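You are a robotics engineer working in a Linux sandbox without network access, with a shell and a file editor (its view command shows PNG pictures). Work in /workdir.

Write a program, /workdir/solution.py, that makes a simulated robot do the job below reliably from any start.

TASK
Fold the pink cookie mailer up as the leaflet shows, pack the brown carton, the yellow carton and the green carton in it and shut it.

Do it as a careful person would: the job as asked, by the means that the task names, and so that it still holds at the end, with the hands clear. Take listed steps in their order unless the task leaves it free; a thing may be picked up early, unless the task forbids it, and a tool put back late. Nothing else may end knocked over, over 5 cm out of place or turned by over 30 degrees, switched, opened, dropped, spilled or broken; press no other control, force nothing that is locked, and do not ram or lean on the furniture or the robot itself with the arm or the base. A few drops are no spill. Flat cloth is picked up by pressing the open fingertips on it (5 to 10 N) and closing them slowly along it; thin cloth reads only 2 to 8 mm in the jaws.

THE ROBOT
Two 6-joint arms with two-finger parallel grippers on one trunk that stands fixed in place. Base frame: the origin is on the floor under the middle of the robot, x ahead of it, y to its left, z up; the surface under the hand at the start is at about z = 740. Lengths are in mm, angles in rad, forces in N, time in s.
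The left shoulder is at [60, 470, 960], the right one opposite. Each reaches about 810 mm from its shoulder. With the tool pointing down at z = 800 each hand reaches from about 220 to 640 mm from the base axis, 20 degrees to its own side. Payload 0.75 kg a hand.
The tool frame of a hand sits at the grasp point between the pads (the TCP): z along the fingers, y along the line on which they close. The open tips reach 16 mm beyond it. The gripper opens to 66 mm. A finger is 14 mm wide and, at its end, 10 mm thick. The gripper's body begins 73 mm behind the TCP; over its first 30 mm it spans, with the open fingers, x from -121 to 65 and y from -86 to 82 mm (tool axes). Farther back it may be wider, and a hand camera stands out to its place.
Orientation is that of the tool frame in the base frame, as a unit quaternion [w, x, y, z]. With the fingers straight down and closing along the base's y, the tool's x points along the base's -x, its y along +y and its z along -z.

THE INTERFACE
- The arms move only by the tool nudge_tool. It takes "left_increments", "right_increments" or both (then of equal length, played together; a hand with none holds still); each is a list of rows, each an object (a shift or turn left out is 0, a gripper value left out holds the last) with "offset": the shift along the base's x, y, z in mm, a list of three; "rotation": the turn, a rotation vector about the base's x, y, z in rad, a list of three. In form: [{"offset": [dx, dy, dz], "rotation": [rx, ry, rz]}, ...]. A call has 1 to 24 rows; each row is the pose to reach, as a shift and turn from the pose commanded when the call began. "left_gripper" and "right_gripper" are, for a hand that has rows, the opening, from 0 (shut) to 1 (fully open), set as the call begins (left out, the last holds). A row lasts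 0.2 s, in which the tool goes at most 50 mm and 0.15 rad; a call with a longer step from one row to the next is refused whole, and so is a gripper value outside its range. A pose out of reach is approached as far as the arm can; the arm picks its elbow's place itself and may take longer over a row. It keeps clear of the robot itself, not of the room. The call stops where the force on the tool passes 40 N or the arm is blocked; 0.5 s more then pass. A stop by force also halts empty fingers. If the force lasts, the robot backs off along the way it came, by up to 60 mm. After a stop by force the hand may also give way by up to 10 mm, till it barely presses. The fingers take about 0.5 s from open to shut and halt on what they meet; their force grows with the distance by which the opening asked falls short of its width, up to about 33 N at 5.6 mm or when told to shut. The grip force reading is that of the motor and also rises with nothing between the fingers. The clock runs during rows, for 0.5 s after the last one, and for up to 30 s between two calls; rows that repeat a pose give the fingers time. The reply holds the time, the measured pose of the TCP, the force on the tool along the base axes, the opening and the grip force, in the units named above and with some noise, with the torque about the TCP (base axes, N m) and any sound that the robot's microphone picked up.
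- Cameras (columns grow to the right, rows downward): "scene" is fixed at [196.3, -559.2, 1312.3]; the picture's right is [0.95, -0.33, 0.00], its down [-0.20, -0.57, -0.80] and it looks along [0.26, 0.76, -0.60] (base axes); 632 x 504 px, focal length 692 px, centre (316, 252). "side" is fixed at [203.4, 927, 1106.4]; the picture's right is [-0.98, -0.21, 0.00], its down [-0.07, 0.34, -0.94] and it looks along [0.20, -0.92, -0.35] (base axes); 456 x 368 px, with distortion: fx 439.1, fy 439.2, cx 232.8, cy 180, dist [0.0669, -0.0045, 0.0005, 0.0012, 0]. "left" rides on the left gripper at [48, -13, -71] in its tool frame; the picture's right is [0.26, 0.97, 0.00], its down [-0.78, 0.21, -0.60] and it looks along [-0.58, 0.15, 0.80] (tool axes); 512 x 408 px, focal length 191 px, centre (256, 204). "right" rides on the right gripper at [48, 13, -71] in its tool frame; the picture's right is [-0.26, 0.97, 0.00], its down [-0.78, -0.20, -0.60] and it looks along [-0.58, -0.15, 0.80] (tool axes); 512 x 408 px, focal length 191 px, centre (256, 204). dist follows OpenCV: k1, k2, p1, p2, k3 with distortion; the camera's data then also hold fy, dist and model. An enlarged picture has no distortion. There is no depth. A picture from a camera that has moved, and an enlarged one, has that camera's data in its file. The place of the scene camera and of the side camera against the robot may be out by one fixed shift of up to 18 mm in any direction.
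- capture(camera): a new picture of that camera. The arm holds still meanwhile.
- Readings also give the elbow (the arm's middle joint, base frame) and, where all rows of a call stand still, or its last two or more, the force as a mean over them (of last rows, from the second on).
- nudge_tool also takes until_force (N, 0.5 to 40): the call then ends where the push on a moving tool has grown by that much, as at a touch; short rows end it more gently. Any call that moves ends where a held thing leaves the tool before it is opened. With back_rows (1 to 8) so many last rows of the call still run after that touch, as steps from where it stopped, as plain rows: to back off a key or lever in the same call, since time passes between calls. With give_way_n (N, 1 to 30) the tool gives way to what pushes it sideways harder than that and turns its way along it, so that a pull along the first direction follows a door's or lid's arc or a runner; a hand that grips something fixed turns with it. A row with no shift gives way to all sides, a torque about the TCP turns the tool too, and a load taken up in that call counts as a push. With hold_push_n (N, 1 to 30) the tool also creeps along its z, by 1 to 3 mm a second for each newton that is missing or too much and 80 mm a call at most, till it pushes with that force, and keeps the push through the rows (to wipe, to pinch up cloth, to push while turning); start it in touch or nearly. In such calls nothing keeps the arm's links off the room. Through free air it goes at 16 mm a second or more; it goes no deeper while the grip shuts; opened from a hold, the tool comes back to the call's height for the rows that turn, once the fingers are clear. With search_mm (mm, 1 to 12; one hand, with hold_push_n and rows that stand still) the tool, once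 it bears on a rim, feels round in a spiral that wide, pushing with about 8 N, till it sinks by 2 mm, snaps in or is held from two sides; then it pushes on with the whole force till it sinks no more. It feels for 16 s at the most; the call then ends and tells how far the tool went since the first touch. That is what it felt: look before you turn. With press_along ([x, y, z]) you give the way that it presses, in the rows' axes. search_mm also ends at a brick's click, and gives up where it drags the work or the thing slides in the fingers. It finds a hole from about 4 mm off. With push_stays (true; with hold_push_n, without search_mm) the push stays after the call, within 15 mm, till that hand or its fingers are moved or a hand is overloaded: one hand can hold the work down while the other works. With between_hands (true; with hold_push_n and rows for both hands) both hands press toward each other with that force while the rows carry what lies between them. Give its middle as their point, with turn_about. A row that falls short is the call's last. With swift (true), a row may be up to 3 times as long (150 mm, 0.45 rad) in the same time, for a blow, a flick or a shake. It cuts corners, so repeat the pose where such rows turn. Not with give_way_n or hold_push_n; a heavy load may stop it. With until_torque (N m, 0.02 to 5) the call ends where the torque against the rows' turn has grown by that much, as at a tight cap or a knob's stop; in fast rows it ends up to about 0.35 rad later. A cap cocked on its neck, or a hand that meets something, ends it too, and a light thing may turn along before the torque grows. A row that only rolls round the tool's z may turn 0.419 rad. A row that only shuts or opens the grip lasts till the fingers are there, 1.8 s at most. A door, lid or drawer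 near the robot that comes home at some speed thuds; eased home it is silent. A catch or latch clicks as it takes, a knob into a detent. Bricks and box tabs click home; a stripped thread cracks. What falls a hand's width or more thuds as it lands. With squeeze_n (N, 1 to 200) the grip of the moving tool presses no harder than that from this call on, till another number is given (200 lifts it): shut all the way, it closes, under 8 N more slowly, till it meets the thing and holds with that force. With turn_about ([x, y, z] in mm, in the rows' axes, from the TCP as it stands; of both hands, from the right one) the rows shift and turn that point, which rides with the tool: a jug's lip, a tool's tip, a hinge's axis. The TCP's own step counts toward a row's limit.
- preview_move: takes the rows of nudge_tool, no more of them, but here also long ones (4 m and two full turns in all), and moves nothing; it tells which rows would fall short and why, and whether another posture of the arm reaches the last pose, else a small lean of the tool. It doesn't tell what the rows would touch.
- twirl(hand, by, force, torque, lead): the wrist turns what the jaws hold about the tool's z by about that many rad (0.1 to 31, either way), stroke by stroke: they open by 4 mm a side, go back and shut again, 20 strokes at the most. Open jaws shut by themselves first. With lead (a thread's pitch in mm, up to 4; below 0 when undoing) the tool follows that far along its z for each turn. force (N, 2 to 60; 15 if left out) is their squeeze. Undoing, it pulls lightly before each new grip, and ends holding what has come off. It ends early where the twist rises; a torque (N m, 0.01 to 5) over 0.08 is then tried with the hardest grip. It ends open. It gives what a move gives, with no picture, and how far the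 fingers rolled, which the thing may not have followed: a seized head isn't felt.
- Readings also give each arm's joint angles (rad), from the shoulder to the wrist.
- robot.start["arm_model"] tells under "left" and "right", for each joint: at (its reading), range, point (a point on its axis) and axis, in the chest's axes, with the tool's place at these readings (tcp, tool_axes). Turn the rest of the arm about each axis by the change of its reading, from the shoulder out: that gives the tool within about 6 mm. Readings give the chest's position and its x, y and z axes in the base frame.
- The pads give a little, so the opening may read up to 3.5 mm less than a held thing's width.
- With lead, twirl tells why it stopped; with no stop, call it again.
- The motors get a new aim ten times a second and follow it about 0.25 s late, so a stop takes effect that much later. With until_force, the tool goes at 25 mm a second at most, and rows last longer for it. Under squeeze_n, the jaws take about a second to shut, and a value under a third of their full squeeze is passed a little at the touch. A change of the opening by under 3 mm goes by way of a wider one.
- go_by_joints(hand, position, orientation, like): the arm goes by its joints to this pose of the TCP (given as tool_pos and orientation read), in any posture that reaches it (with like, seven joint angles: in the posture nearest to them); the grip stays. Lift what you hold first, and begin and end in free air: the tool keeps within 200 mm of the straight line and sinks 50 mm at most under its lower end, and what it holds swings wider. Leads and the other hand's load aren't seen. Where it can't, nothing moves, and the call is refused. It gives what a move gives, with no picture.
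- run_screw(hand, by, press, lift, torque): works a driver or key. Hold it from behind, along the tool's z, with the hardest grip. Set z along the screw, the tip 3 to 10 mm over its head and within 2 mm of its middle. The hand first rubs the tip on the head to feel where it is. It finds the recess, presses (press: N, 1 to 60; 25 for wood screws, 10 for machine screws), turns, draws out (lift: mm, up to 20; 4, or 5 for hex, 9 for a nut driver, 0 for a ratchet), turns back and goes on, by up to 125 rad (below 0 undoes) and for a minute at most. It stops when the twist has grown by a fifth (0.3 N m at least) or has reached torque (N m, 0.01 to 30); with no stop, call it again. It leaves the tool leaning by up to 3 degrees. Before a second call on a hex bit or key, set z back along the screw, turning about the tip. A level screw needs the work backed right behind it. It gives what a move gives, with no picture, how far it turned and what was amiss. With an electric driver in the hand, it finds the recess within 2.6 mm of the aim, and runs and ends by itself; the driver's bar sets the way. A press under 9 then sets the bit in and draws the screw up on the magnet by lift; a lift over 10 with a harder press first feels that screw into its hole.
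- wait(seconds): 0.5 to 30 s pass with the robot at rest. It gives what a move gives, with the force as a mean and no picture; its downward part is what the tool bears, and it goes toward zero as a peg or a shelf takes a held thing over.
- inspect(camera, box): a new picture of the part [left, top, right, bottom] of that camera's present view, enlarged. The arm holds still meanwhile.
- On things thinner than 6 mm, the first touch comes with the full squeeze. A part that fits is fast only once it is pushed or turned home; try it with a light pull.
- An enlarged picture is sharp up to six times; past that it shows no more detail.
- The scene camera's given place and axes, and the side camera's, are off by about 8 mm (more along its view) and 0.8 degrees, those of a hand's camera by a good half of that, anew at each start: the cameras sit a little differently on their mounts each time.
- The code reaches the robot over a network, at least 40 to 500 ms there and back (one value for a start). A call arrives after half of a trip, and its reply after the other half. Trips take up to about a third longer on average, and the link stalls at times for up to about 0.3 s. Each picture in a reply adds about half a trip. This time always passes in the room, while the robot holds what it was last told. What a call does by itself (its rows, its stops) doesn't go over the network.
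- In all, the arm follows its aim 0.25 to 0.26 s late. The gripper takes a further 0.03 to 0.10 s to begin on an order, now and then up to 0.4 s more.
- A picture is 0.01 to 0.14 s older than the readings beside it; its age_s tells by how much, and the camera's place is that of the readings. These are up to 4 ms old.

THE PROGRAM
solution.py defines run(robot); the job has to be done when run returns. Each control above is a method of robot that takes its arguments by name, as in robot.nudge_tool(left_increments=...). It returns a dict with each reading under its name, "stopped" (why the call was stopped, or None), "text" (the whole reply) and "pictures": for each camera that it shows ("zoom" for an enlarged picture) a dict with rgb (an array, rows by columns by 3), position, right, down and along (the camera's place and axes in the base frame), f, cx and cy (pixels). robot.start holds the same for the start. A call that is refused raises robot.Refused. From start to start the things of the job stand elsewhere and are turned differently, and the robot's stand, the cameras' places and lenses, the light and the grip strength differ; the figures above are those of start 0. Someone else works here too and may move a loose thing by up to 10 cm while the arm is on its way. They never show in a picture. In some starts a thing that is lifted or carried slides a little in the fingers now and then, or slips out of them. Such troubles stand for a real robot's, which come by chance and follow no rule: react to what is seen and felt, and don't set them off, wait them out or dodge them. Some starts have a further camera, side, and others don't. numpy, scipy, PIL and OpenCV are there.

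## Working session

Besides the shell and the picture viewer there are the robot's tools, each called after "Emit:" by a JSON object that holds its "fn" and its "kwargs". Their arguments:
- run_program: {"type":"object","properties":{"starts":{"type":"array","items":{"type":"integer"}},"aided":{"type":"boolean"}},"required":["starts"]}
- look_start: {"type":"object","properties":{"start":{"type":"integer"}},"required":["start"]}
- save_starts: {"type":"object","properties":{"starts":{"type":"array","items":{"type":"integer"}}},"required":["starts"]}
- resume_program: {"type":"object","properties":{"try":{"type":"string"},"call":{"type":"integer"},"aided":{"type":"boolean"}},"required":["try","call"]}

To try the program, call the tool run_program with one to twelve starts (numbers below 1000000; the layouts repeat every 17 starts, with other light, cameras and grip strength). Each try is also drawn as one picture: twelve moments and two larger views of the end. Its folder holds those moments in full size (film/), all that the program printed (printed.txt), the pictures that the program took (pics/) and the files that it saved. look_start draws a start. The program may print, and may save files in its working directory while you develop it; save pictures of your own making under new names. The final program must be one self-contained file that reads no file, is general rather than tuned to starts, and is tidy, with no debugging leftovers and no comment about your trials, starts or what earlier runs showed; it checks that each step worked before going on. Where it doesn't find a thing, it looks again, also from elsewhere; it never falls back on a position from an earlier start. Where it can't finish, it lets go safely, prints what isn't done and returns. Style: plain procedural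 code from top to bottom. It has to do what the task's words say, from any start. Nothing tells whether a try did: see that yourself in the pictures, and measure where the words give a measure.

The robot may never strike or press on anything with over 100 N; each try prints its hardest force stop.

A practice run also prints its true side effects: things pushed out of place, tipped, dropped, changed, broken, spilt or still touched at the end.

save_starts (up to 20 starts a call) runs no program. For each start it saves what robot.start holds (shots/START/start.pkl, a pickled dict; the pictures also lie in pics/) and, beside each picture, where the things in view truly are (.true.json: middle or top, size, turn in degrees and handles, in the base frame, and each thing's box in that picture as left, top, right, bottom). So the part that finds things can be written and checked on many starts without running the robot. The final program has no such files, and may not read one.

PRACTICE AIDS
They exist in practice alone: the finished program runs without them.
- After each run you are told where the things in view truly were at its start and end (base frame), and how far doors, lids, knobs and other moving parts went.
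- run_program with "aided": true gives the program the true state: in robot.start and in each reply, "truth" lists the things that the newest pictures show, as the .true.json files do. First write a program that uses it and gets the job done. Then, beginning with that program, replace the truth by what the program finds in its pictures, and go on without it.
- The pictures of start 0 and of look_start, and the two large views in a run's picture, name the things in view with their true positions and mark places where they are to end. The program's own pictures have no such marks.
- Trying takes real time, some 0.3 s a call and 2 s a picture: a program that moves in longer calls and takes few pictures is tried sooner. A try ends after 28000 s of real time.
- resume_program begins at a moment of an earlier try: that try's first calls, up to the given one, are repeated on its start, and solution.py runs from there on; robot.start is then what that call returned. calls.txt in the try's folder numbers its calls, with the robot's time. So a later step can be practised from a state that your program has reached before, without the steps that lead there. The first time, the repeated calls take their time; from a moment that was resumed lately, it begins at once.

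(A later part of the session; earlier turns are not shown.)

View /workdir/v/a.png

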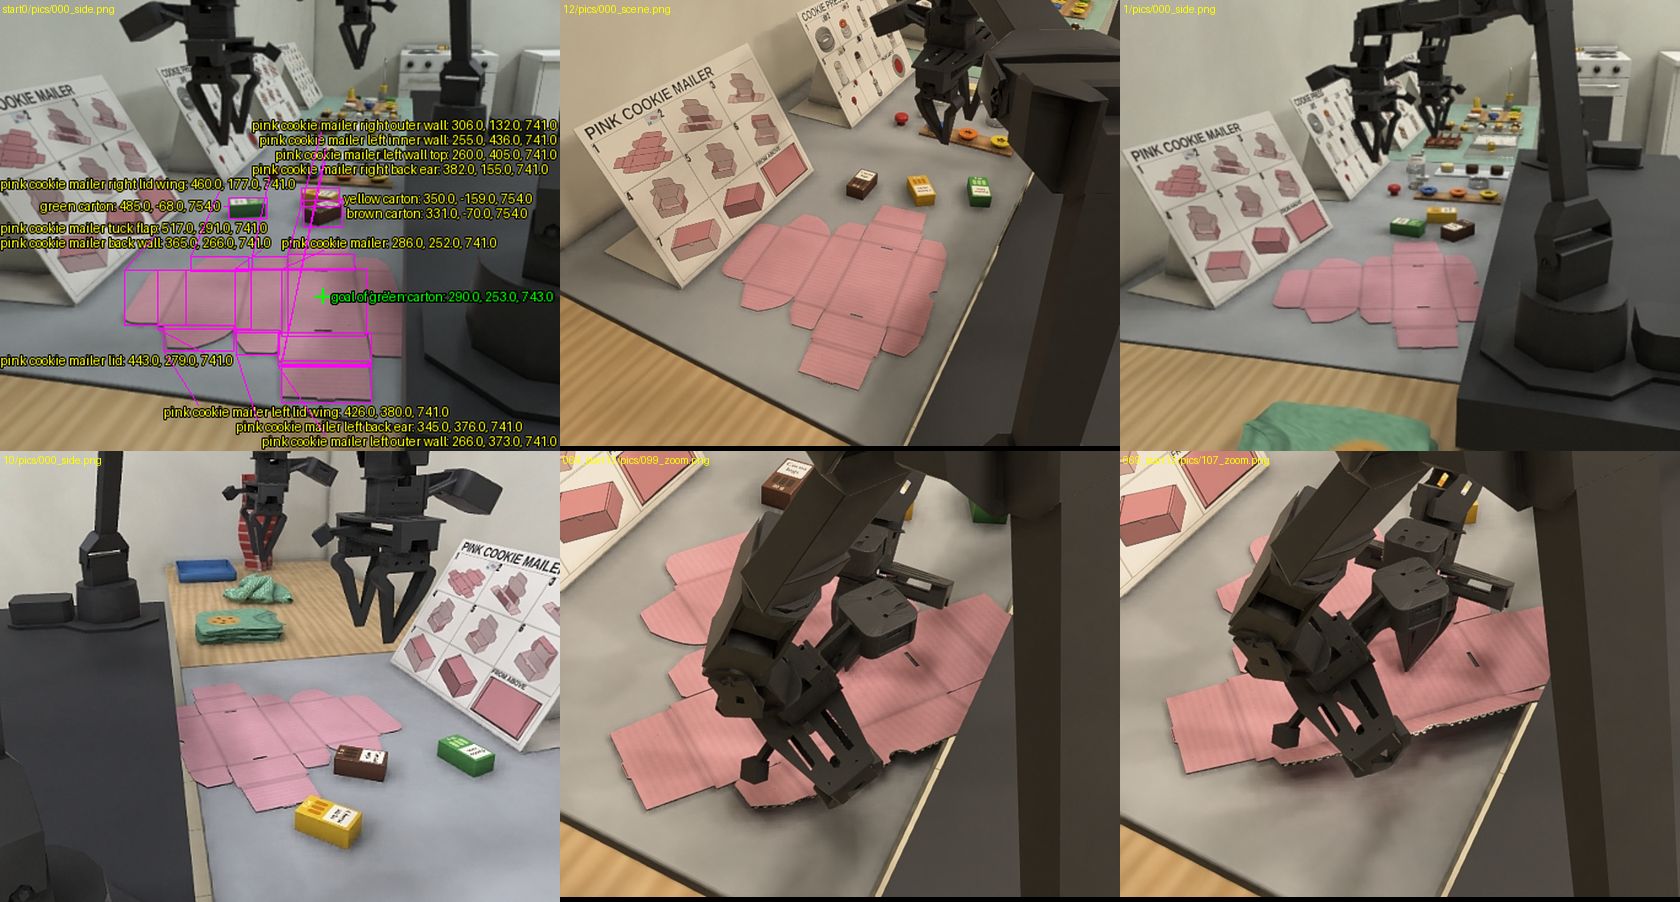

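```bash
cd /workdir/dev; wc -l *.py; cat lib3.py
```

```text
   18 an.py
   12 an10.py
    7 an11.py
    9 an12.py
   11 an13.py
   12 an14.py
   14 an2.py
   27 an3.py
   13 an4.py
   32 an5.py
   23 an6.py
   24 an7.py
   14 an8.py
   19 an9.py
   70 cal2.py
    8 chk.py
   66 coll.py
    5 e.py
  113 ex.py
   37 fit0.py
   15 geo.py
   80 lib0.py
  147 lib1.py
  173 lib2.py
  187 lib3.py
   21 mock.py
   48 model.py
   17 outl.py
   14 sheet.py
   65 st.py
   13 top.py
   19 top2.py
   21 util.py
   64 vis1.py
 1418 total
import math, pickle, time
import cv2
import numpy as np
from scipy.optimize import least_squares
from scipy.spatial.transform import Rotation as Rot
np.set_printoptions(precision=1, suppress=True, linewidth=200)
DOWN=np.diag([-1.,1.,-1.]); H2=('left','right'); SIDE={'left':1,'right':-1}; OTHER={'left':'right','right':'left'}
def V(*a): return np.array(a,float)
def rv(v):
    x,y,z=v; a=math.sqrt(x*x+y*y+z*z)+1e-12; K=np.array([[0,-z,y],[z,0,-x],[-y,x,0]])/a
    return np.eye(3)+math.sin(a)*K+(1-math.cos(a))*K@K
def rx(d): return rv([math.radians(d),0,0])
def ry(d): return rv([0,math.radians(d),0])
def rz(d): return rv([0,0,math.radians(d)])
def q2R(q): return Rot.from_quat([q[1],q[2],q[3],q[0]]).as_matrix()
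def lg(R): return Rot.from_matrix(R).as_rotvec()
def norm(v): return float(np.linalg.norm(v))
def sin(d): return math.sin(math.radians(d))
def cos(d): return math.cos(math.radians(d))
class G: pass
g=G()
JI=[0,1,3,4,5,6]
FR=V(3.2,8.3,7.3,3.5,4.3,3)*1e-3; SAG=V(0,3.1,2.6,14,9,0)*1e-3
def fk(h,q,jac=False):
    at,axes,points,tcp,T=g.arm[h]
    R=np.eye(3); t=V(0,0,960); ax=[];pt=[]
    for a,w,o in zip(q-at,axes,points):
        ax.append(R@w); pt.append(R@o+t); Q=rv(w*a); t=t+R@(o-Q@o); R=R@Q
    p=R@tcp+t
    if jac=='weight':
        R=R@T; c=np.array([(pt[1]+pt[2])/2,(pt[2]+pt[3])/2,(pt[3]+pt[4])/2,pt[5],p+R@V(-12,0,-115)]); m=V(.8,.35,.4,.12,.55)*9.81e-3
        return np.array([0]+[(ax[j][0]*(c[j-1:,1]-pt[j][1])-ax[j][1]*(c[j-1:,0]-pt[j][0]))@m[j-1:] for j in range(1,6)])
    if jac: return p,R@T,np.vstack([np.cross(ax,p-np.array(pt)).T,np.array(ax).T])
    return p,R@T
def ik(h,p,R,q):
    q=np.array(q,float)
    for _ in range(40):
        a,T,J=fk(h,q,True); e=np.r_[p-a,200*lg(R@T.T)]; J[3:]*=200
        if norm(e)<.02: break
        d=np.linalg.solve(J.T@J+np.eye(6)*10,J.T@e); q+=d*min(1,.4/np.abs(d).max())
    return q
def tfk(h,q,k=None):
    k=g.k[h] if k is None else k; p,R=fk(h,q+k[:6]); return p+k[12:15],R
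def tik(h,p,R,q): k=g.k[h]; return ik(h,p-k[12:15],R,q+k[:6])-k[:6]
def read(h): return np.array(g.r[h+'_tool_pos'],float),q2R(g.r[h+'_orientation'])
def jq(h): return np.array(g.r[h+'_joint angles'])[JI]
def meas(h): return tfk(h,jq(h))
def force(h): return np.array(g.r[h+'_contact_force'])
def cam_axes(c): return np.array([c['right'],c['down'],c['along']])
def init(robot):
    g.robot=robot; g.T={}; g.n=0
    upd(robot.start); g.arm={}; g.range={}; g.mount={}
    g.cams={k:{a:b for a,b in v.items() if a!='rgb'}|{'shape':v['rgb'].shape} for k,v in robot.start['pictures'].items()}
    for h in H2:
        m=robot.start['arm_model'][h]; ax=np.array(m['axis'])[JI]; U,_,W=np.linalg.svd(np.array(m['tool_axes']).T)
        g.arm[h]=(np.array(m['at'])[JI],ax/np.linalg.norm(ax,axis=1)[:,None],np.array(m['point'])[JI],np.array(m['tcp']),U@W)
        g.range[h]=np.array(m['range'])[JI]; p,R=read(h); c=g.cams[h]; g.mount[h]=(R.T@(c['position']-p),cam_axes(c)@R)
    g.k={h:np.zeros(15) for h in H2}
    g.cmd={h:read(h) for h in H2}; g.aim=dict(g.cmd); g.q={h:jq(h) for h in H2}
    g.log=[]; g.off={h:V(0,0,1) for h in H2}; g.f={h:NOF for h in H2}; g.bend={h:np.zeros(6) for h in H2}; g.s={h:np.zeros(6) for h in H2}; g.w={h:66. for h in H2}
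def save(tag):
    d={k:v for k,v in g.__dict__.items() if k not in('robot','r','ang_path')}
    pickle.dump(d,open('state_%s.pkl'%tag,'wb')); print('SAVED',tag,'call',g.n,'t',g.r['t'])
def load(robot,path):
    g.robot=robot; g.off={h:V(0,0,1) for h in H2}; g.f={h:NOF for h in H2}; g.bend={h:np.zeros(6) for h in H2}; g.__dict__.update(pickle.load(open(path,'rb'))); g.log=[]; upd(robot.start)
def call(name,**kw):
    r=getattr(g.robot,name)(**kw); g.n+=1; return upd(r)
def upd(r):
    if 'left_tool_pos' in r: g.r=r
    for x in r.get('truth') or []: g.T[x['name'].replace('pink cookie mailer ','')]=x|{'n':g.n}
    return r
def tip(h,side=0):
    p,R=meas(h); return p+R@V(0,side*g.r[h+'_grip_width']/2,14)
def tob(P): return (P-g.B[0])@g.B[1]
def tow(P): return np.asarray(P,float)@g.B[1].T+g.B[0]
def show(h,tag='',side=0):
    p,R=meas(h); cp,cR=g.aim[h]
    print(g.n,tag,h[0],'tip',tob(tip(h,side)),'err',g.B[1].T@(p-cp),'F',g.B[1].T@force(h),'w',g.r[h+'_grip_width'],g.r[h+'_grasp_force'],(g.r['stopped'] or '')[:90])
def short(k): return ''.join(w[0] for w in k.split()) if k!='lid' else k
def angles(tag=''):
    m=g.T['pink cookie mailer']
    print(g.n,tag,'ANG',' '.join('%s=%.0f%s'%(short(k),v['now'],'' if v['n']>=g.n-1 else '?') for k,v in sorted(g.T.items()) if 'now' in v and abs(v['now'])>2.5),m['centre'],m['yaw']+90,m['tilt'])
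def frame():
    m=g.T['pink cookie mailer']; d=getattr(g,'dB',(V(0,0,0),0)); g.B=(V(*m['centre'][:2],740)+d[0],rz(m['yaw']+90+d[1]))
def slack(h,q):
    """how far the command lies ahead of the joints: by weight, and either way by friction"""
    tau=fk(h,q,'weight'); return SAG*tau,FR+V(0,1.6e-3*abs(tau[1]),0,0,0,0)
def sync(h,goal):
    q=solve(h,*goal); p,R=fk(h,q+slack(h,q)[0]); x,y,z,w=Rot.from_matrix(R).as_quat()
    call('go_by_joints',hand=h,position=p.tolist(),orientation=[w,x,y,z],like=np.insert(q,2,0).tolist())
    g.cmd[h]=(p,R); g.aim[h]=goal; g.q[h]=jq(h); g.s[h]=np.clip((q-jq(h))/slack(h,q)[1],-1,1)
GIVE=V(8,3.5,3.5,8,6.5,15)*1e-6
NOF=np.zeros(3)
def full(w): return w if len(w)==3 else (*w,NOF)
def rows(ps,grip=None,free=True,**kw):
    """ps: hand -> list of (true place, axes, force to exert)."""
    n=max(len(v) for v in ps.values()); C={}; speed={}; moved={}
    for h,v in ps.items():
        C[h]=[]; q=g.q[h]; s=g.s[h]; run=np.zeros(6); v=[full(w) for w in v]; bent=q+g.bend[h]
        for p,R,f in v+[v[-1]]*(n-len(v)):
            q=tik(h,p+g.off[h],R,q); J=fk(h,q,True)[2]; g.bend[h]=GIVE*(J.T@np.r_[f,np.cross(R[:,2]*14,f)])
            dq=q+g.bend[h]-bent; bent=bent+dq; s=np.clip(s+dq/.0015,-1,1); a,d=slack(h,q)
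            C[h].append(fk(h,bent+a+d*s)); run=np.where(run*dq>=0,run+dq,dq)
        g.q[h]=q; g.s[h]=s; g.aim[h]=v[-1][:2]; g.f[h]=v[-1][2]; speed[h]=np.abs(dq).max(); moved[h]=abs(run)>.002
    D={h:[] for h in C}
    for i in range(n):
        a={h:(C[h][i-1] if i else g.cmd[h],C[h][i]) for h in C}; m=max(len(line(*a[h],48,.145)) for h in C)
        for h in C: D[h]+=line(*a[h],n=m)
    C=D
    for i in range(0,len(C[h]),24):
        a={}
        for h,v in C.items():
            v=v[i:i+24]; p0,R0=g.cmd[h]
            a[h+'_increments']=[{'offset':(p-p0).tolist(),'rotation':lg(R@R0.T).tolist()} for p,R,_ in v]
            if grip and h in grip: a[h+'_gripper']=grip[h]/66; g.w[h]=grip[h]
            g.cmd[h]=v[-1][:2]
        r=call('nudge_tool',**a,**kw)
        x=extra(r)
        if x: print('   >',x[:300])
        if r['stopped']:
            for h in H2: g.cmd[h]=read(h); g.aim[h]=meas(h); g.q[h]=jq(h); g.s[h]=np.zeros(6); g.bend[h]=np.zeros(6); g.f[h]=NOF
            if 'until_force' not in kw and not getattr(g,'tolerate',0): raise SystemError(r['stopped'])
            return r
    for h in ps:
        fr=(free is True or bool(free and h in free)) and not g.f[h].any()
        g.log.append((g.n,h,fr,g.q[h],jq(h),g.s[h],speed[h],moved[h],g.off[h].copy(),np.r_[force(h),g.r[h+'_wrist_torque']]))
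        if fr and speed[h]<.02 and moved[h][:3].any(): g.off[h]=np.clip(g.off[h]+.5*np.clip(g.aim[h][0]-meas(h)[0],-4,4),-12,12)
    return r
def line(a,b,step=30,turn=.11,n=None):
    a,b=full(a),full(b); w=lg(b[1]@a[1].T); n=n or max(1,math.ceil((norm(b[0]-a[0])+norm(b[2]-a[2])*.7)/step),math.ceil(norm(w)/turn))
    return [(a[0]+(b[0]-a[0])*k/n,rv(w*k/n)@a[1],a[2]+(b[2]-a[2])*k/n) for k in range(1,n+1)]
def path(h,wps,step=30):
    out=[];a=(*g.aim[h],g.f[h])
    for b in wps: out+=line(a,b,step); a=b
    return out
def P(h,t,R,side=0,w=None):
    """TCP pose that puts a fingertip at t (box frame), R in the box frame"""
    R=g.B[1]@R; w=g.w[h] if w is None else w
    return tow(t)-R@V(0,side*w/2,14),R
def go(h,wps,step=30,grip=None,**kw):
    if isinstance(wps,tuple): wps=[wps]
    return rows({h:path(h,wps,step)},None if grip is None else {h:grip},**kw)
def go2(l,r,step=30,grip=None,**kw):
    if isinstance(l,tuple): l=[l]
    if isinstance(r,tuple): r=[r]
    return rows({'left':path('left',l,step),'right':path('right',r,step)},grip,**kw)
def settle(h,tol=1.,n=3):
    for _ in range(n):
        if norm(meas(h)[0]-g.aim[h][0])<tol: break
        g.off[h]=g.off[h]+.7*(g.aim[h][0]-meas(h)[0]); rows({h:[g.aim[h]]},free=False)
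def proj(c,P):
    d=np.asarray(P,float)-c['position']; z=d@c['along']
    return np.stack([c['cx']+c['f']*(d@c['right'])/z,c['cy']+c['f']*(d@c['down'])/z],-1)
def zoom(cam,t,mm=100):
    X=tow(t); c=g.cams[cam]
    if cam in H2: c=hand_cam(cam,jq(cam),c,g.k[cam])
    q=proj(c,X); s=mm*c['f']/((X-c['position'])@c['along']); H,W=c['shape'][:2]
    b=[max(0,q[0]-s),max(0,q[1]-s*.8),min(W,q[0]+s),min(H,q[1]+s*.8)]
    return call('inspect',camera=cam,box=[int(x) for x in b])
def look(tag='',t=(0,0,30),mm=200,cam='scene'):
    zoom(cam,t,mm); angles(tag)
def cap(cam): return call('capture',camera=cam)
def run(robot):
    try: main(robot); pickle.dump((g.arm,g.log),open('log.pkl','wb'))
    except SystemError as e:
        print('ABORT',e); [show(h) for h in H2]; look('abort')
def extra(r): return ' | '.join(l for l in r['text'].split('\n') if l and not l.startswith(('t:','left_','right_','chest','left joints','right joints','stops so')))
def resync(h):
    q=jq(h); g.q[h]=q; g.aim[h]=meas(h); a,f=slack(h,q); g.cmd[h]=fk(h,q+a+f*g.s[h])
def hand_cam(h,q,c,k):
    """the hand camera's true place for joint readings q under the corrections k"""
    p,R=tfk(h,q,k); m,A=g.mount[h]; A=A@rv(k[9:12]).T@R.T
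    return dict(c,position=p+R@(m+k[6:9]),right=A[0],down=A[1],along=A[2])
def solve(h,p,R,f=None):
    """joint readings for a true pose, wrist unflipped, inside the ranges; None if there are none"""
    rg=g.range[h]; d=p-V(60,SIDE[h]*470,0); a=math.atan2(d[1],d[0])
    for q in (g.q[h],tik(h,p,DOWN,g.q[h]*V(1,1,1,0,0,0)+V(0,0,0,0,1.3,g.q[h][0]))):
        q=tik(h,p,R,q)
        if q[4]<0: q=tik(h,p,R,q*V(1,1,1,1,-1,1)+V(0,0,0,math.pi,0,math.pi))
        q=(q+math.pi)%(2*math.pi)-math.pi
        if norm(tfk(h,q)[0]-p)<.2 and (q>rg[:,0]+.08).all() and (q<rg[:,1]-.08).all() and q[2]>.25 and q[4]>0: return q
def jpath(h,goal,q0=None):
    q0=g.q[h] if q0 is None else q0; q=solve(h,*goal)
    if q is None: raise SystemError('out of reach %s %s'%(h,goal[0]))
    n=max(1,math.ceil(np.abs((q-q0)*V(1.6,1.6,1.3,1,1,1)).max()/.12))
    return [tfk(h,q0+(q-q0)*k/n) for k in range(1,n+1)]
def goj(h,goal,grip=None): return rows({h:jpath(h,goal)},None if grip is None else {h:grip})
```

```bash
cd /workdir/dev; cat ex.py; cat st.py; cat e.py
```

```text
def C(t,R,corner=V(0,0,14),f=NOF):
    R=g.B[1]@R; return tow(t)-R@corner,R,g.B[1]@f
def low(R):
    """the lowest corner of the shut fingertips"""
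    return V(-7*np.sign(R[2,0])*(abs(R[2,0])>.03),-9.7*np.sign(R[2,1])*(abs(R[2,1])>.03),14)
def at(h,c): p,R=meas(h); return tob(p+R@c)
def hold(h,t,R,press=15):
    c=low(R); t=V(*t[:2],3.3)
    goj(h,C(t+V(0,0,40),R,c),grip=0); go(h,C(t+V(0,0,8),R,c),step=6); go(h,[C(t,R,c),C(t,R,c,V(0,0,-press))],step=3,free=False); show(h,'hold')
def see(tag='',t=(0,0,30),mm=260):
    zoom('scene',t,mm); angles(tag)
def catch(h,e,d,R,c,push=8,w=0,z=1):
    """bring corner c against the edge at e (outward normal d)"""
    Z=V(0,0,1); e=V(*e[:2],z)
    goj(h,C(e+d*10+Z*40,R,c),grip=w); go(h,C(e+d*9+Z*8,R,c),step=6); go(h,C(e+d*7+Z*3,R,c),step=2)
    go(h,[C(e+d*6,R,c,-Z*1.5),C(e,R,c,-Z*1.5),C(e-d*1.5,R,c,-Z*3-d*push)],step=2,free=False); show(h,'push')
    return at(h,c)*V(1,1,0)+Z*z
Z=V(0,0,1)
def lean(az,tilt,roll=0): return rv(V(-sin(az),cos(az),0)*math.radians(tilt))@rz(roll)@DOWN
def yaw_of(R): return math.degrees(math.atan2(R[1,0],R[0,0]))
def mocked(): return getattr(g,'mock',0)
def refind():
    if not mocked(): see(); frame()
def drag(h,spot,x,y,yaw,press=8):
    R=lean(0,0,0); t=V(*spot,3.5); g.what='drag'
    goj(h,C(t+Z*40,R),grip=66); go(h,C(t+Z*8,R),step=6); go(h,[C(t,R),C(t,R,f=-Z*press)],step=3,free=False); show(h,'press')
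    (p0,R0),a0=g.B,yaw_of(g.B[1]); p1=V(x,y,p0[2]); W=[]
    for k in np.linspace(0,1,6)[1:]: g.B=(p0+(p1-p0)*k,rz(a0+(yaw-a0)*k)); W.append(C(t,R,f=-Z*press))
    go(h,W,step=8,free=False); show(h,'dragged'); go(h,[C(t,R),C(t+Z*8,R)],step=4,free=False); go(h,C(t+Z*70,R))
def held(h,W,step=3,press=25,k=.8):
    """h follows W while the other hand holds the blank down and takes the push"""
    o=OTHER[h]; A=path(h,W,step); p,R=g.aim[o]
    return rows({h:A,o:[(p,R,-w[2]*V(k,k,0)-Z*press) for w in A]},free=False)
def ring(H,axis,e,Rf,c,ff,a0,a1):
    W=[]
    for b in np.linspace(a0,a1,max(2,int(abs(a1-a0)/5)+1))[1:]:
        Q=rv(axis*math.radians(b)); W.append(C(H+Q@((e(b) if callable(e) else e)-H),Rf(b),c(b) if callable(c) else c,Q@ff(b)))
    return W
def scoop(h,H,d,L,R,top,push=9,lift=4.5,press=22,tries=3):
    """lift the flat panel's edge at H+d*L by the friction of the pad; returns the angle reached"""
    c=V(low(R)[0],33*np.sign(R[:,1]@d),14); e=(H+d*L)*V(1,1,0)+Z; axis=np.cross(d,Z); H=H*V(1,1,0)+Z*1.2
    for k in range(tries):
        (go if k else goj)(h,C(e+d*9+Z*35,R,c),grip=66); go(h,C(e+d*8+Z*7,R,c),step=7); go(h,C(e+d*7+Z*3,R,c),step=2); settle(h)
        go(h,[C(e+d*7,R,c),C(e+d*7,R,c,-Z*5)],step=2,free=False); a=at(h,c); print('down',a,g.B[1].T@force(h))
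        held(h,[C(e,R,c,-Z*5-d*3),C(e-d*1.5,R,c,-Z*4-d*push)],3,press); a=at(h,c); print('push',a,g.B[1].T@force(h))
        if (a-e)@d<-7: held(h,[C(a+Z*20,R,c)],8,press); continue
        held(h,ring(H,axis,lambda b:e-d*1.5,lambda b:R,c,lambda b:-d*push+Z*min(lift,b*lift/12),0,top),4,press)
        r=at(h,c)-H; ang=math.degrees(math.atan2(r[2],r@d)); print('lifted',ang,math.hypot(r[2],r@d),g.B[1].T@force(h))
        if math.hypot(r[2],r@d)>L-8: return ang,c
        held(h,[C(at(h,c)+Z*10,R,c)],8,press)
    raise SystemError('no scoop')
def fine(*names): return ' '.join('%s=%.1f%s'%(short(k),g.T[k]['now'],'' if g.T[k]['n']>=g.n-1 else '?') for k in names)
def arc_state(h,c,H,d):
    r=at(h,c)-H; return math.degrees(math.atan2(r[2],r@d)),math.hypot(r[2],r@d)
def both(W,step=8,**kw): return rows({h:path(h,W[h],step) for h in H2},**kw)
def goj2(goal,grip=None): return rows({h:jpath(h,goal[h]) for h in H2},grip)
def unhold(h,up=60):
    p,R=g.aim[h]; go(h,[(p,R),(p+Z*10,R)],step=4,free=False); go(h,(p+Z*up,R))
def drag2(x,y,yaw,press=13):
    g.what='drag'; T={h:V(25,SIDE[h]*175,3.3) for h in H2}; p0,a0=g.B[0],yaw_of(g.B[1]); p1=V(x,y,p0[2])
    R={h:lean(SIDE[h]*90,15,-SIDE[h]*90) for h in H2}; c={h:low(R[h]) for h in H2}
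    def all_(dz,f=NOF): return {h:C(T[h]+Z*dz,R[h],c[h],f) for h in H2}
    goj2(all_(60),{h:0 for h in H2}); both({h:[w] for h,w in all_(8).items()},12)
    A=all_(0); B=all_(0,-Z*press); both({h:[A[h],B[h]] for h in H2},3,free=False)
    g.B=(p1,rz(yaw)); E=all_(0); d={h:(E[h][0]-A[h][0]) for h in H2}; f={h:d[h]/max(norm(d[h]),10)*.4*press-Z*press for h in H2}; W={h:[] for h in H2}
    for k in np.linspace(0,1,6):
        g.B=(p0+(p1-p0)*k,rz(a0+(yaw-a0)*k))
        for h,w in all_(0).items(): W[h].append((*w[:2],f[h]))
    both(W,9,free=False); both({h:[all_(0,-Z*press)[h],all_(0)[h],all_(10)[h]] for h in H2},5,free=False); both({h:[w] for h,w in all_(70).items()},30)
def lid_up(top=90,push=7):
    h='left'; d=V(.94,.345,0); e=V(194.8,101.7,1.); H=V(51.4,0,1.2); axis=V(0,-1,0); g.what='lid'
    Rf=lambda b:rz(21)@ry(3)@lean(90,np.interp(b,[25,60],[15,25]),-90); R=Rf(0); c=V(low(R)[0],33*np.sign(R[:,1]@d),14)
    goj(h,C(e+d*9+Z*35,R,c),grip=66); go(h,C(e+d*8+Z*7,R,c),step=7); go(h,C(e+d*7+Z*3,R,c),step=2); settle(h)
    go(h,[C(e+d*7,R,c),C(e+d*7,R,c,-Z*5)],step=2,free=False); print('down',at(h,c),g.B[1].T@force(h))
    held(h,[C(e,R,c,-Z*6-d*3),C(e-d*1.5,R,c,-Z*6-d*push)],3,22); print('push',at(h,c),g.B[1].T@force(h))
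    held(h,[C(e-d*1.5,R,c,-Z*22-d*push)],3,22); print('press',at(h,c),g.B[1].T@force(h)); see('',(120,40,60),170)
    a0=0
    for a in (3,10,18,25,45,60,75,top):
        held(h,ring(H,axis,lambda b:e-d*np.interp(b,[55,80],[1.5,12]),Rf,c,lambda b:-d*np.interp(b,[10,30,55,80],[push,4,3,0])+Z*min(2,b/3),a0,a),5,22); a0=a
        see('',(120,40,60),170); w,l,k=(g.T.get(n,{'now':0})['now'] for n in ('back wall','lid','left lid wing'))
        print(a,at(h,c),'at %.1f r %.1f'%arc_state(h,c,H,V(1,0,0)),g.B[1].T@force(h),'edge z %.1f'%(58*sin(w)+85.4*sin(w+l)+19.5*sin(k)*cos(w+l)))
        if g.T['back wall']['now']<a*.3-1 and not mocked(): return
    held(h,ring(H,axis,lambda b:e-d*12,Rf,c,lambda b:NOF,top,25),12,22); see('',(120,40,60),170)
def wall_pose(h,wall,v=-40,s=27,tilt=12):
    """h's fingertips on the front wall, s above its crease"""
    Q=ry(wall-90); return C(V(-51.4,0,1.2)+Q@V(0,v,s),Q@lean(90*SIDE[h],tilt,90*SIDE[h]))
def tilted(f,theta,v):
    """f() with the box frame rolled about its line at v"""
    B=g.B; Q=rx(theta); g.B=(tow(V(0,v,0)-Q@V(0,v,0)),B[1]@Q); w=f(); g.B=B; return w
def pinch_front(h,wall=80):
    g.what='pinch'; v=62*SIDE[h]; p,R,_=wall_pose(h,wall,v)
    goj(h,(p-R[:,2]*70,R),grip=50); go(h,(p,R),step=12); settle(h); go(h,[(p,R)],grip=0,free=False); show(h,'pinched')
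def side_wall(h):
    s=SIDE[h]; o=OTHER[h]; v=-62*s; g.what='side'; wall=73
    def T(vv,z,tilt,w=0): return C(V(12,s*vv,z),lean(90*s,tilt,-s*(180-2*tilt)),V(0,0,14))
    goj(h,T(265,90,45),grip=0)
    go(o,[tilted(lambda:wall_pose(o,80,v),s*k,-s*213) for k in (0,4,8,12)],step=10,free=False)
    go(h,[T(240,45,45),T(196,42,45)],step=15)
    rows({h:line(T(196,42,45),T(175,35,45),n=8),o:[tilted(lambda:wall_pose(o,wall+k*.6,v),s*k,-s*213) for k in np.linspace(12,0,9)[1:]]},free=False); see('down')
    for w in ((150,35,45),(130,38,45),(115,44,35),(104,48,22)): go(h,T(*w),step=8,free=False); see(str(w))
    go(o,wall_pose(o,90,v),step=6,free=False); see('upright'); save('under')
    go(h,[T(106,70,10),T(108,92,0)],step=8,free=False); see('up')
    go(h,[T(126,92,0)],grip=52,free=False); see('open'); save('open')
    for b in (20,45,70,90):
        go(h,T(26+90-42*sin(b),60+np.interp(b,[0,90],[32,42])*cos(b),0),step=8,free=False); see('roll %d'%b,(0,60*s,40),130)
    for z in (45,30,18):
        go(h,T(74,z,0),step=8,free=False); see('down %d'%z,(0,60*s,40),130); show(h)
    save('rolled')
    for w,c in ((36,80),(22,85),(12,89),(0,90)):
        go(h,T(c,18,0),grip=w,step=3,free=False); see('shut %d'%w,(0,60*s,40),130); show(h)
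    go(h,[T(90,18,0)],grip=30,free=False); go(h,T(90,90,0)); see('free',(0,60*s,40),130); save('side')
def recover():
    for h in H2: g.cmd[h]=read(h); g.aim[h]=meas(h); g.q[h]=jq(h); g.s[h]=np.zeros(6); g.bend[h]=np.zeros(6); g.f[h]=NOF
def world(R): return g.B[1].T@R
def slide(x,y,yaw,press=13):
    g.what='drag'; p0,a0=g.B[0],yaw_of(g.B[1]); p1=V(x,y,p0[2])
    def spot(h,t,k): return p0+(p1-p0)*k+rz(a0+(yaw-a0)*k)@t
    def cost(h,t): return sum(max(0,280-p[0])*3+max(0,math.hypot(p[0]-60,p[1]-470*SIDE[h])-610)*2+max(0,p[0]-450)*.3 for p in (spot(h,t,k) for k in (0,.5,1)))-abs(t[1])*.1
    T={h:min((V(u,SIDE[h]*v,3.3) for u,v in ((25,180),(25,125),(78,112),(160,105),(80,60),(150,60))),key=lambda t:cost(h,t)) for h in H2}; print(T)
    R={h:lean(90*SIDE[h],18,0) for h in H2}
    def W(k,dz,f=None): return {h:(spot(h,T[h],k)+Z*dz-R[h]@low(R[h]),R[h],NOF if f is None else f[h]) for h in H2}
    def play(seq,step,**kw): both({h:[w[h] for w in seq] for h in H2},step,**kw)
    down={h:-Z*press for h in H2}; pull={}
    for h in H2: d=spot(h,T[h],1)-spot(h,T[h],0); pull[h]=down[h]+d/max(norm(d),10)*.4*press
    goj2(W(0,70),{h:0 for h in H2}); play([W(0,8)],12); play([W(0,0),W(0,0,down)],3,free=False)
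    grab={h:meas(h)[0]-W(0,0)[h][0] for h in H2}; play([W(k,0,pull) for k in np.linspace(0,1,6)],9,free=False); E=W(1,0,pull)
    for _ in range(3):
        miss={h:(W(1,0)[h][0]+grab[h]-meas(h)[0])*V(1,1,0) for h in H2}; print('miss',miss,force('left'),force('right'))
        if max(norm(m) for m in miss.values())<3: break
        E={h:(E[h][0]+miss[h],*E[h][1:]) for h in H2}; play([E],5,free=False)
    g.B=(p1,rz(yaw)); play([W(1,0,down),W(1,0),W(1,10)],5,free=False); play([W(1,90)],30)
def wall_now(name,mock): return mock if mocked() else g.T[name]['now']
def front_up():
    h='left'; v=68; g.what='front'; R=ry(-3)@lean(90,28,-90); c=V(low(R)[0],-33,14)
    def pad(u,z,fu=0,fz=0): return C(V(u,v,z),R,c,V(fu,0,fz))
    goj(h,pad(-120,60),grip=66)
    hold('right',V(18,-20,0),world(lean(-90,33,90)),22)
    for k in range(8):
        refind(); b0=wall_now('front wall',(0,9,25,65)[min(k,3)])
        if b0>55: break
        e=-51.4-57.4*cos(b0); gap=min(57.4*sin(b0),18); z0=57.4*sin(b0)-gap
        go(h,pad(e-8,z0+7),step=7); go(h,pad(e-7,z0+3),step=2); settle(h)
        if b0<6:
            go(h,[pad(e-7,1),pad(e-7,1,0,-5)],step=2,free=False)
            held(h,[pad(e,1,3,-6),pad(e+1,1,8,-8),pad(e+1,1,8,-20)],4,22); print('push',at(h,c),g.B[1].T@force(h))
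            W=[pad(e+1,1,11,0)]+[pad(-51.4-56*cos(b),1+56*sin(b),11*cos(b)+2*sin(b),3*cos(b)-11*sin(b)) for b in (5,10,20,30,40)]; top=40
        else:
            top=115 if b0>14 else 68
            def z(b): return max(.5,57.4*sin(b)-gap) if b<=70 else np.interp(b,[70,95],[54-gap,36])
            W=[pad(e-3,z(b0))]+[pad(-51.4-(57.4*cos(b) if b<90 else z(b)/math.tan(math.radians(b))),z(b),np.interp(b,[b0,b0+8,60,90,115],[4,7,7,7,9])) for b in np.linspace(b0,top,14)]
        held(h,W,6,22); print('lifted',at(h,c),g.B[1].T@force(h),g.B[1].T@force('right')); see('',(-50,0,30),150)
        a=at(h,c); held(h,[pad(a[0]-15,min(a[2],38)),pad(-118 if top<90 else -95,min(a[2],38))],10,22)
    g.ang={'front':65}; p,R=g.aim[h]; go(h,(p+Z*50,R)); unhold('right',90); refind()
def reared(theta,pitch,v=62,s=27,push=0,turn=0):
    G=ry(pitch); Q=ry(theta)
    return C(V(51.4,0,1.35)+Q@V(-102.8,0,0)+G@V(0,v,s),G@lean(90,25,-90),f=Q@V(push,0,turn))
def carry(h,pose,x,y,yaw):
    p0,a0=g.B[0],yaw_of(g.B[1]); W=[]
    for k in np.linspace(0,1,5)[1:]: g.B=(p0+(V(x,y,p0[2])-p0)*k,rz(a0+(yaw-a0)*k)); W.append(pose())
    go(h,W,step=12,free=False)
def back_up():
    h,o='left','right'; g.what='back'; p,R,_=reared(0,0)
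    goj(h,(p+Z*45+g.B[1]@V(-9,0,0),R),grip=66); go(h,(p+g.B[1]@V(-9,0,0),R),step=10); settle(h); go(h,[(p+g.B[1]@V(-9,0,0),R)],grip=0,free=False); show(h,'pinched'); g.ang={'front':90}
    go(h,reared(0,0),free=False); carry(h,lambda:reared(0,0),298,135,-16); see('turned')
    hold(o,V(96,-72,0),ry(16)@lean(-90,20,0),20); save('held')
    pitch=lambda b:np.interp(b,[0,90,127],[0,10,27])
    b0=0
    for a in (30,60,90):
        held(h,[reared(b,pitch(b),push=np.interp(b,[0,70,90],[2,3,12]),turn=min(3.5,b/12)) for b in np.linspace(b0,a,6)[1:]],8,20,0); b0=a; see('rear %d'%a,(50,0,60),200); show(h)
    unhold(o,20); go(o,C(V(130,-200,120),lean(-90,15,0))); see('alone',(50,0,60),200); save('alone')
    for a in (110,126):
        go(h,[reared(b,pitch(b),push=np.interp(b,[90,126],[12,6]),turn=4) for b in np.linspace(b0,a,5)[1:]],step=8,free=False); b0=a; see('rear %d'%a,(50,0,60),200); show(h)
    call('wait',seconds=30); see('waited',(50,0,60),200)
    for a in (80,40,0):
        go(h,[reared(b,pitch(b),push=np.interp(b,[60,90,110,126],[0,6,8,6])) for b in np.linspace(b0,a,7)[1:]],step=12,free=False); b0=a; see('down %d'%a,(50,0,60),200)
    g.ang={'front':90,'back':78}; carry(h,lambda:reared(0,0),350,100,0); save('moved')
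    go(h,[reared(0,k)[:2]+(-Z*4,) for k in (10,20,28)],step=8,free=False); see('front over'); call('wait',seconds=30)
    go(h,[reared(0,k) for k in (15,0,-10)],step=8,free=False); go(h,[reared(0,-10)],grip=50,free=False); p,R=g.aim[h]; go(h,(p-R[:,2]*70,R)); refind()
def main(robot):
    load(robot,'/workdir/runs/031_start12/state_cal.pkl'); g.leaf=570; g.ang={}; g.off={h:V(0,0,1) for h in H2}
    slide(297,150,-35); refind(); save('slid')
    front_up(); save('front')
    back_up(); save('back')
```

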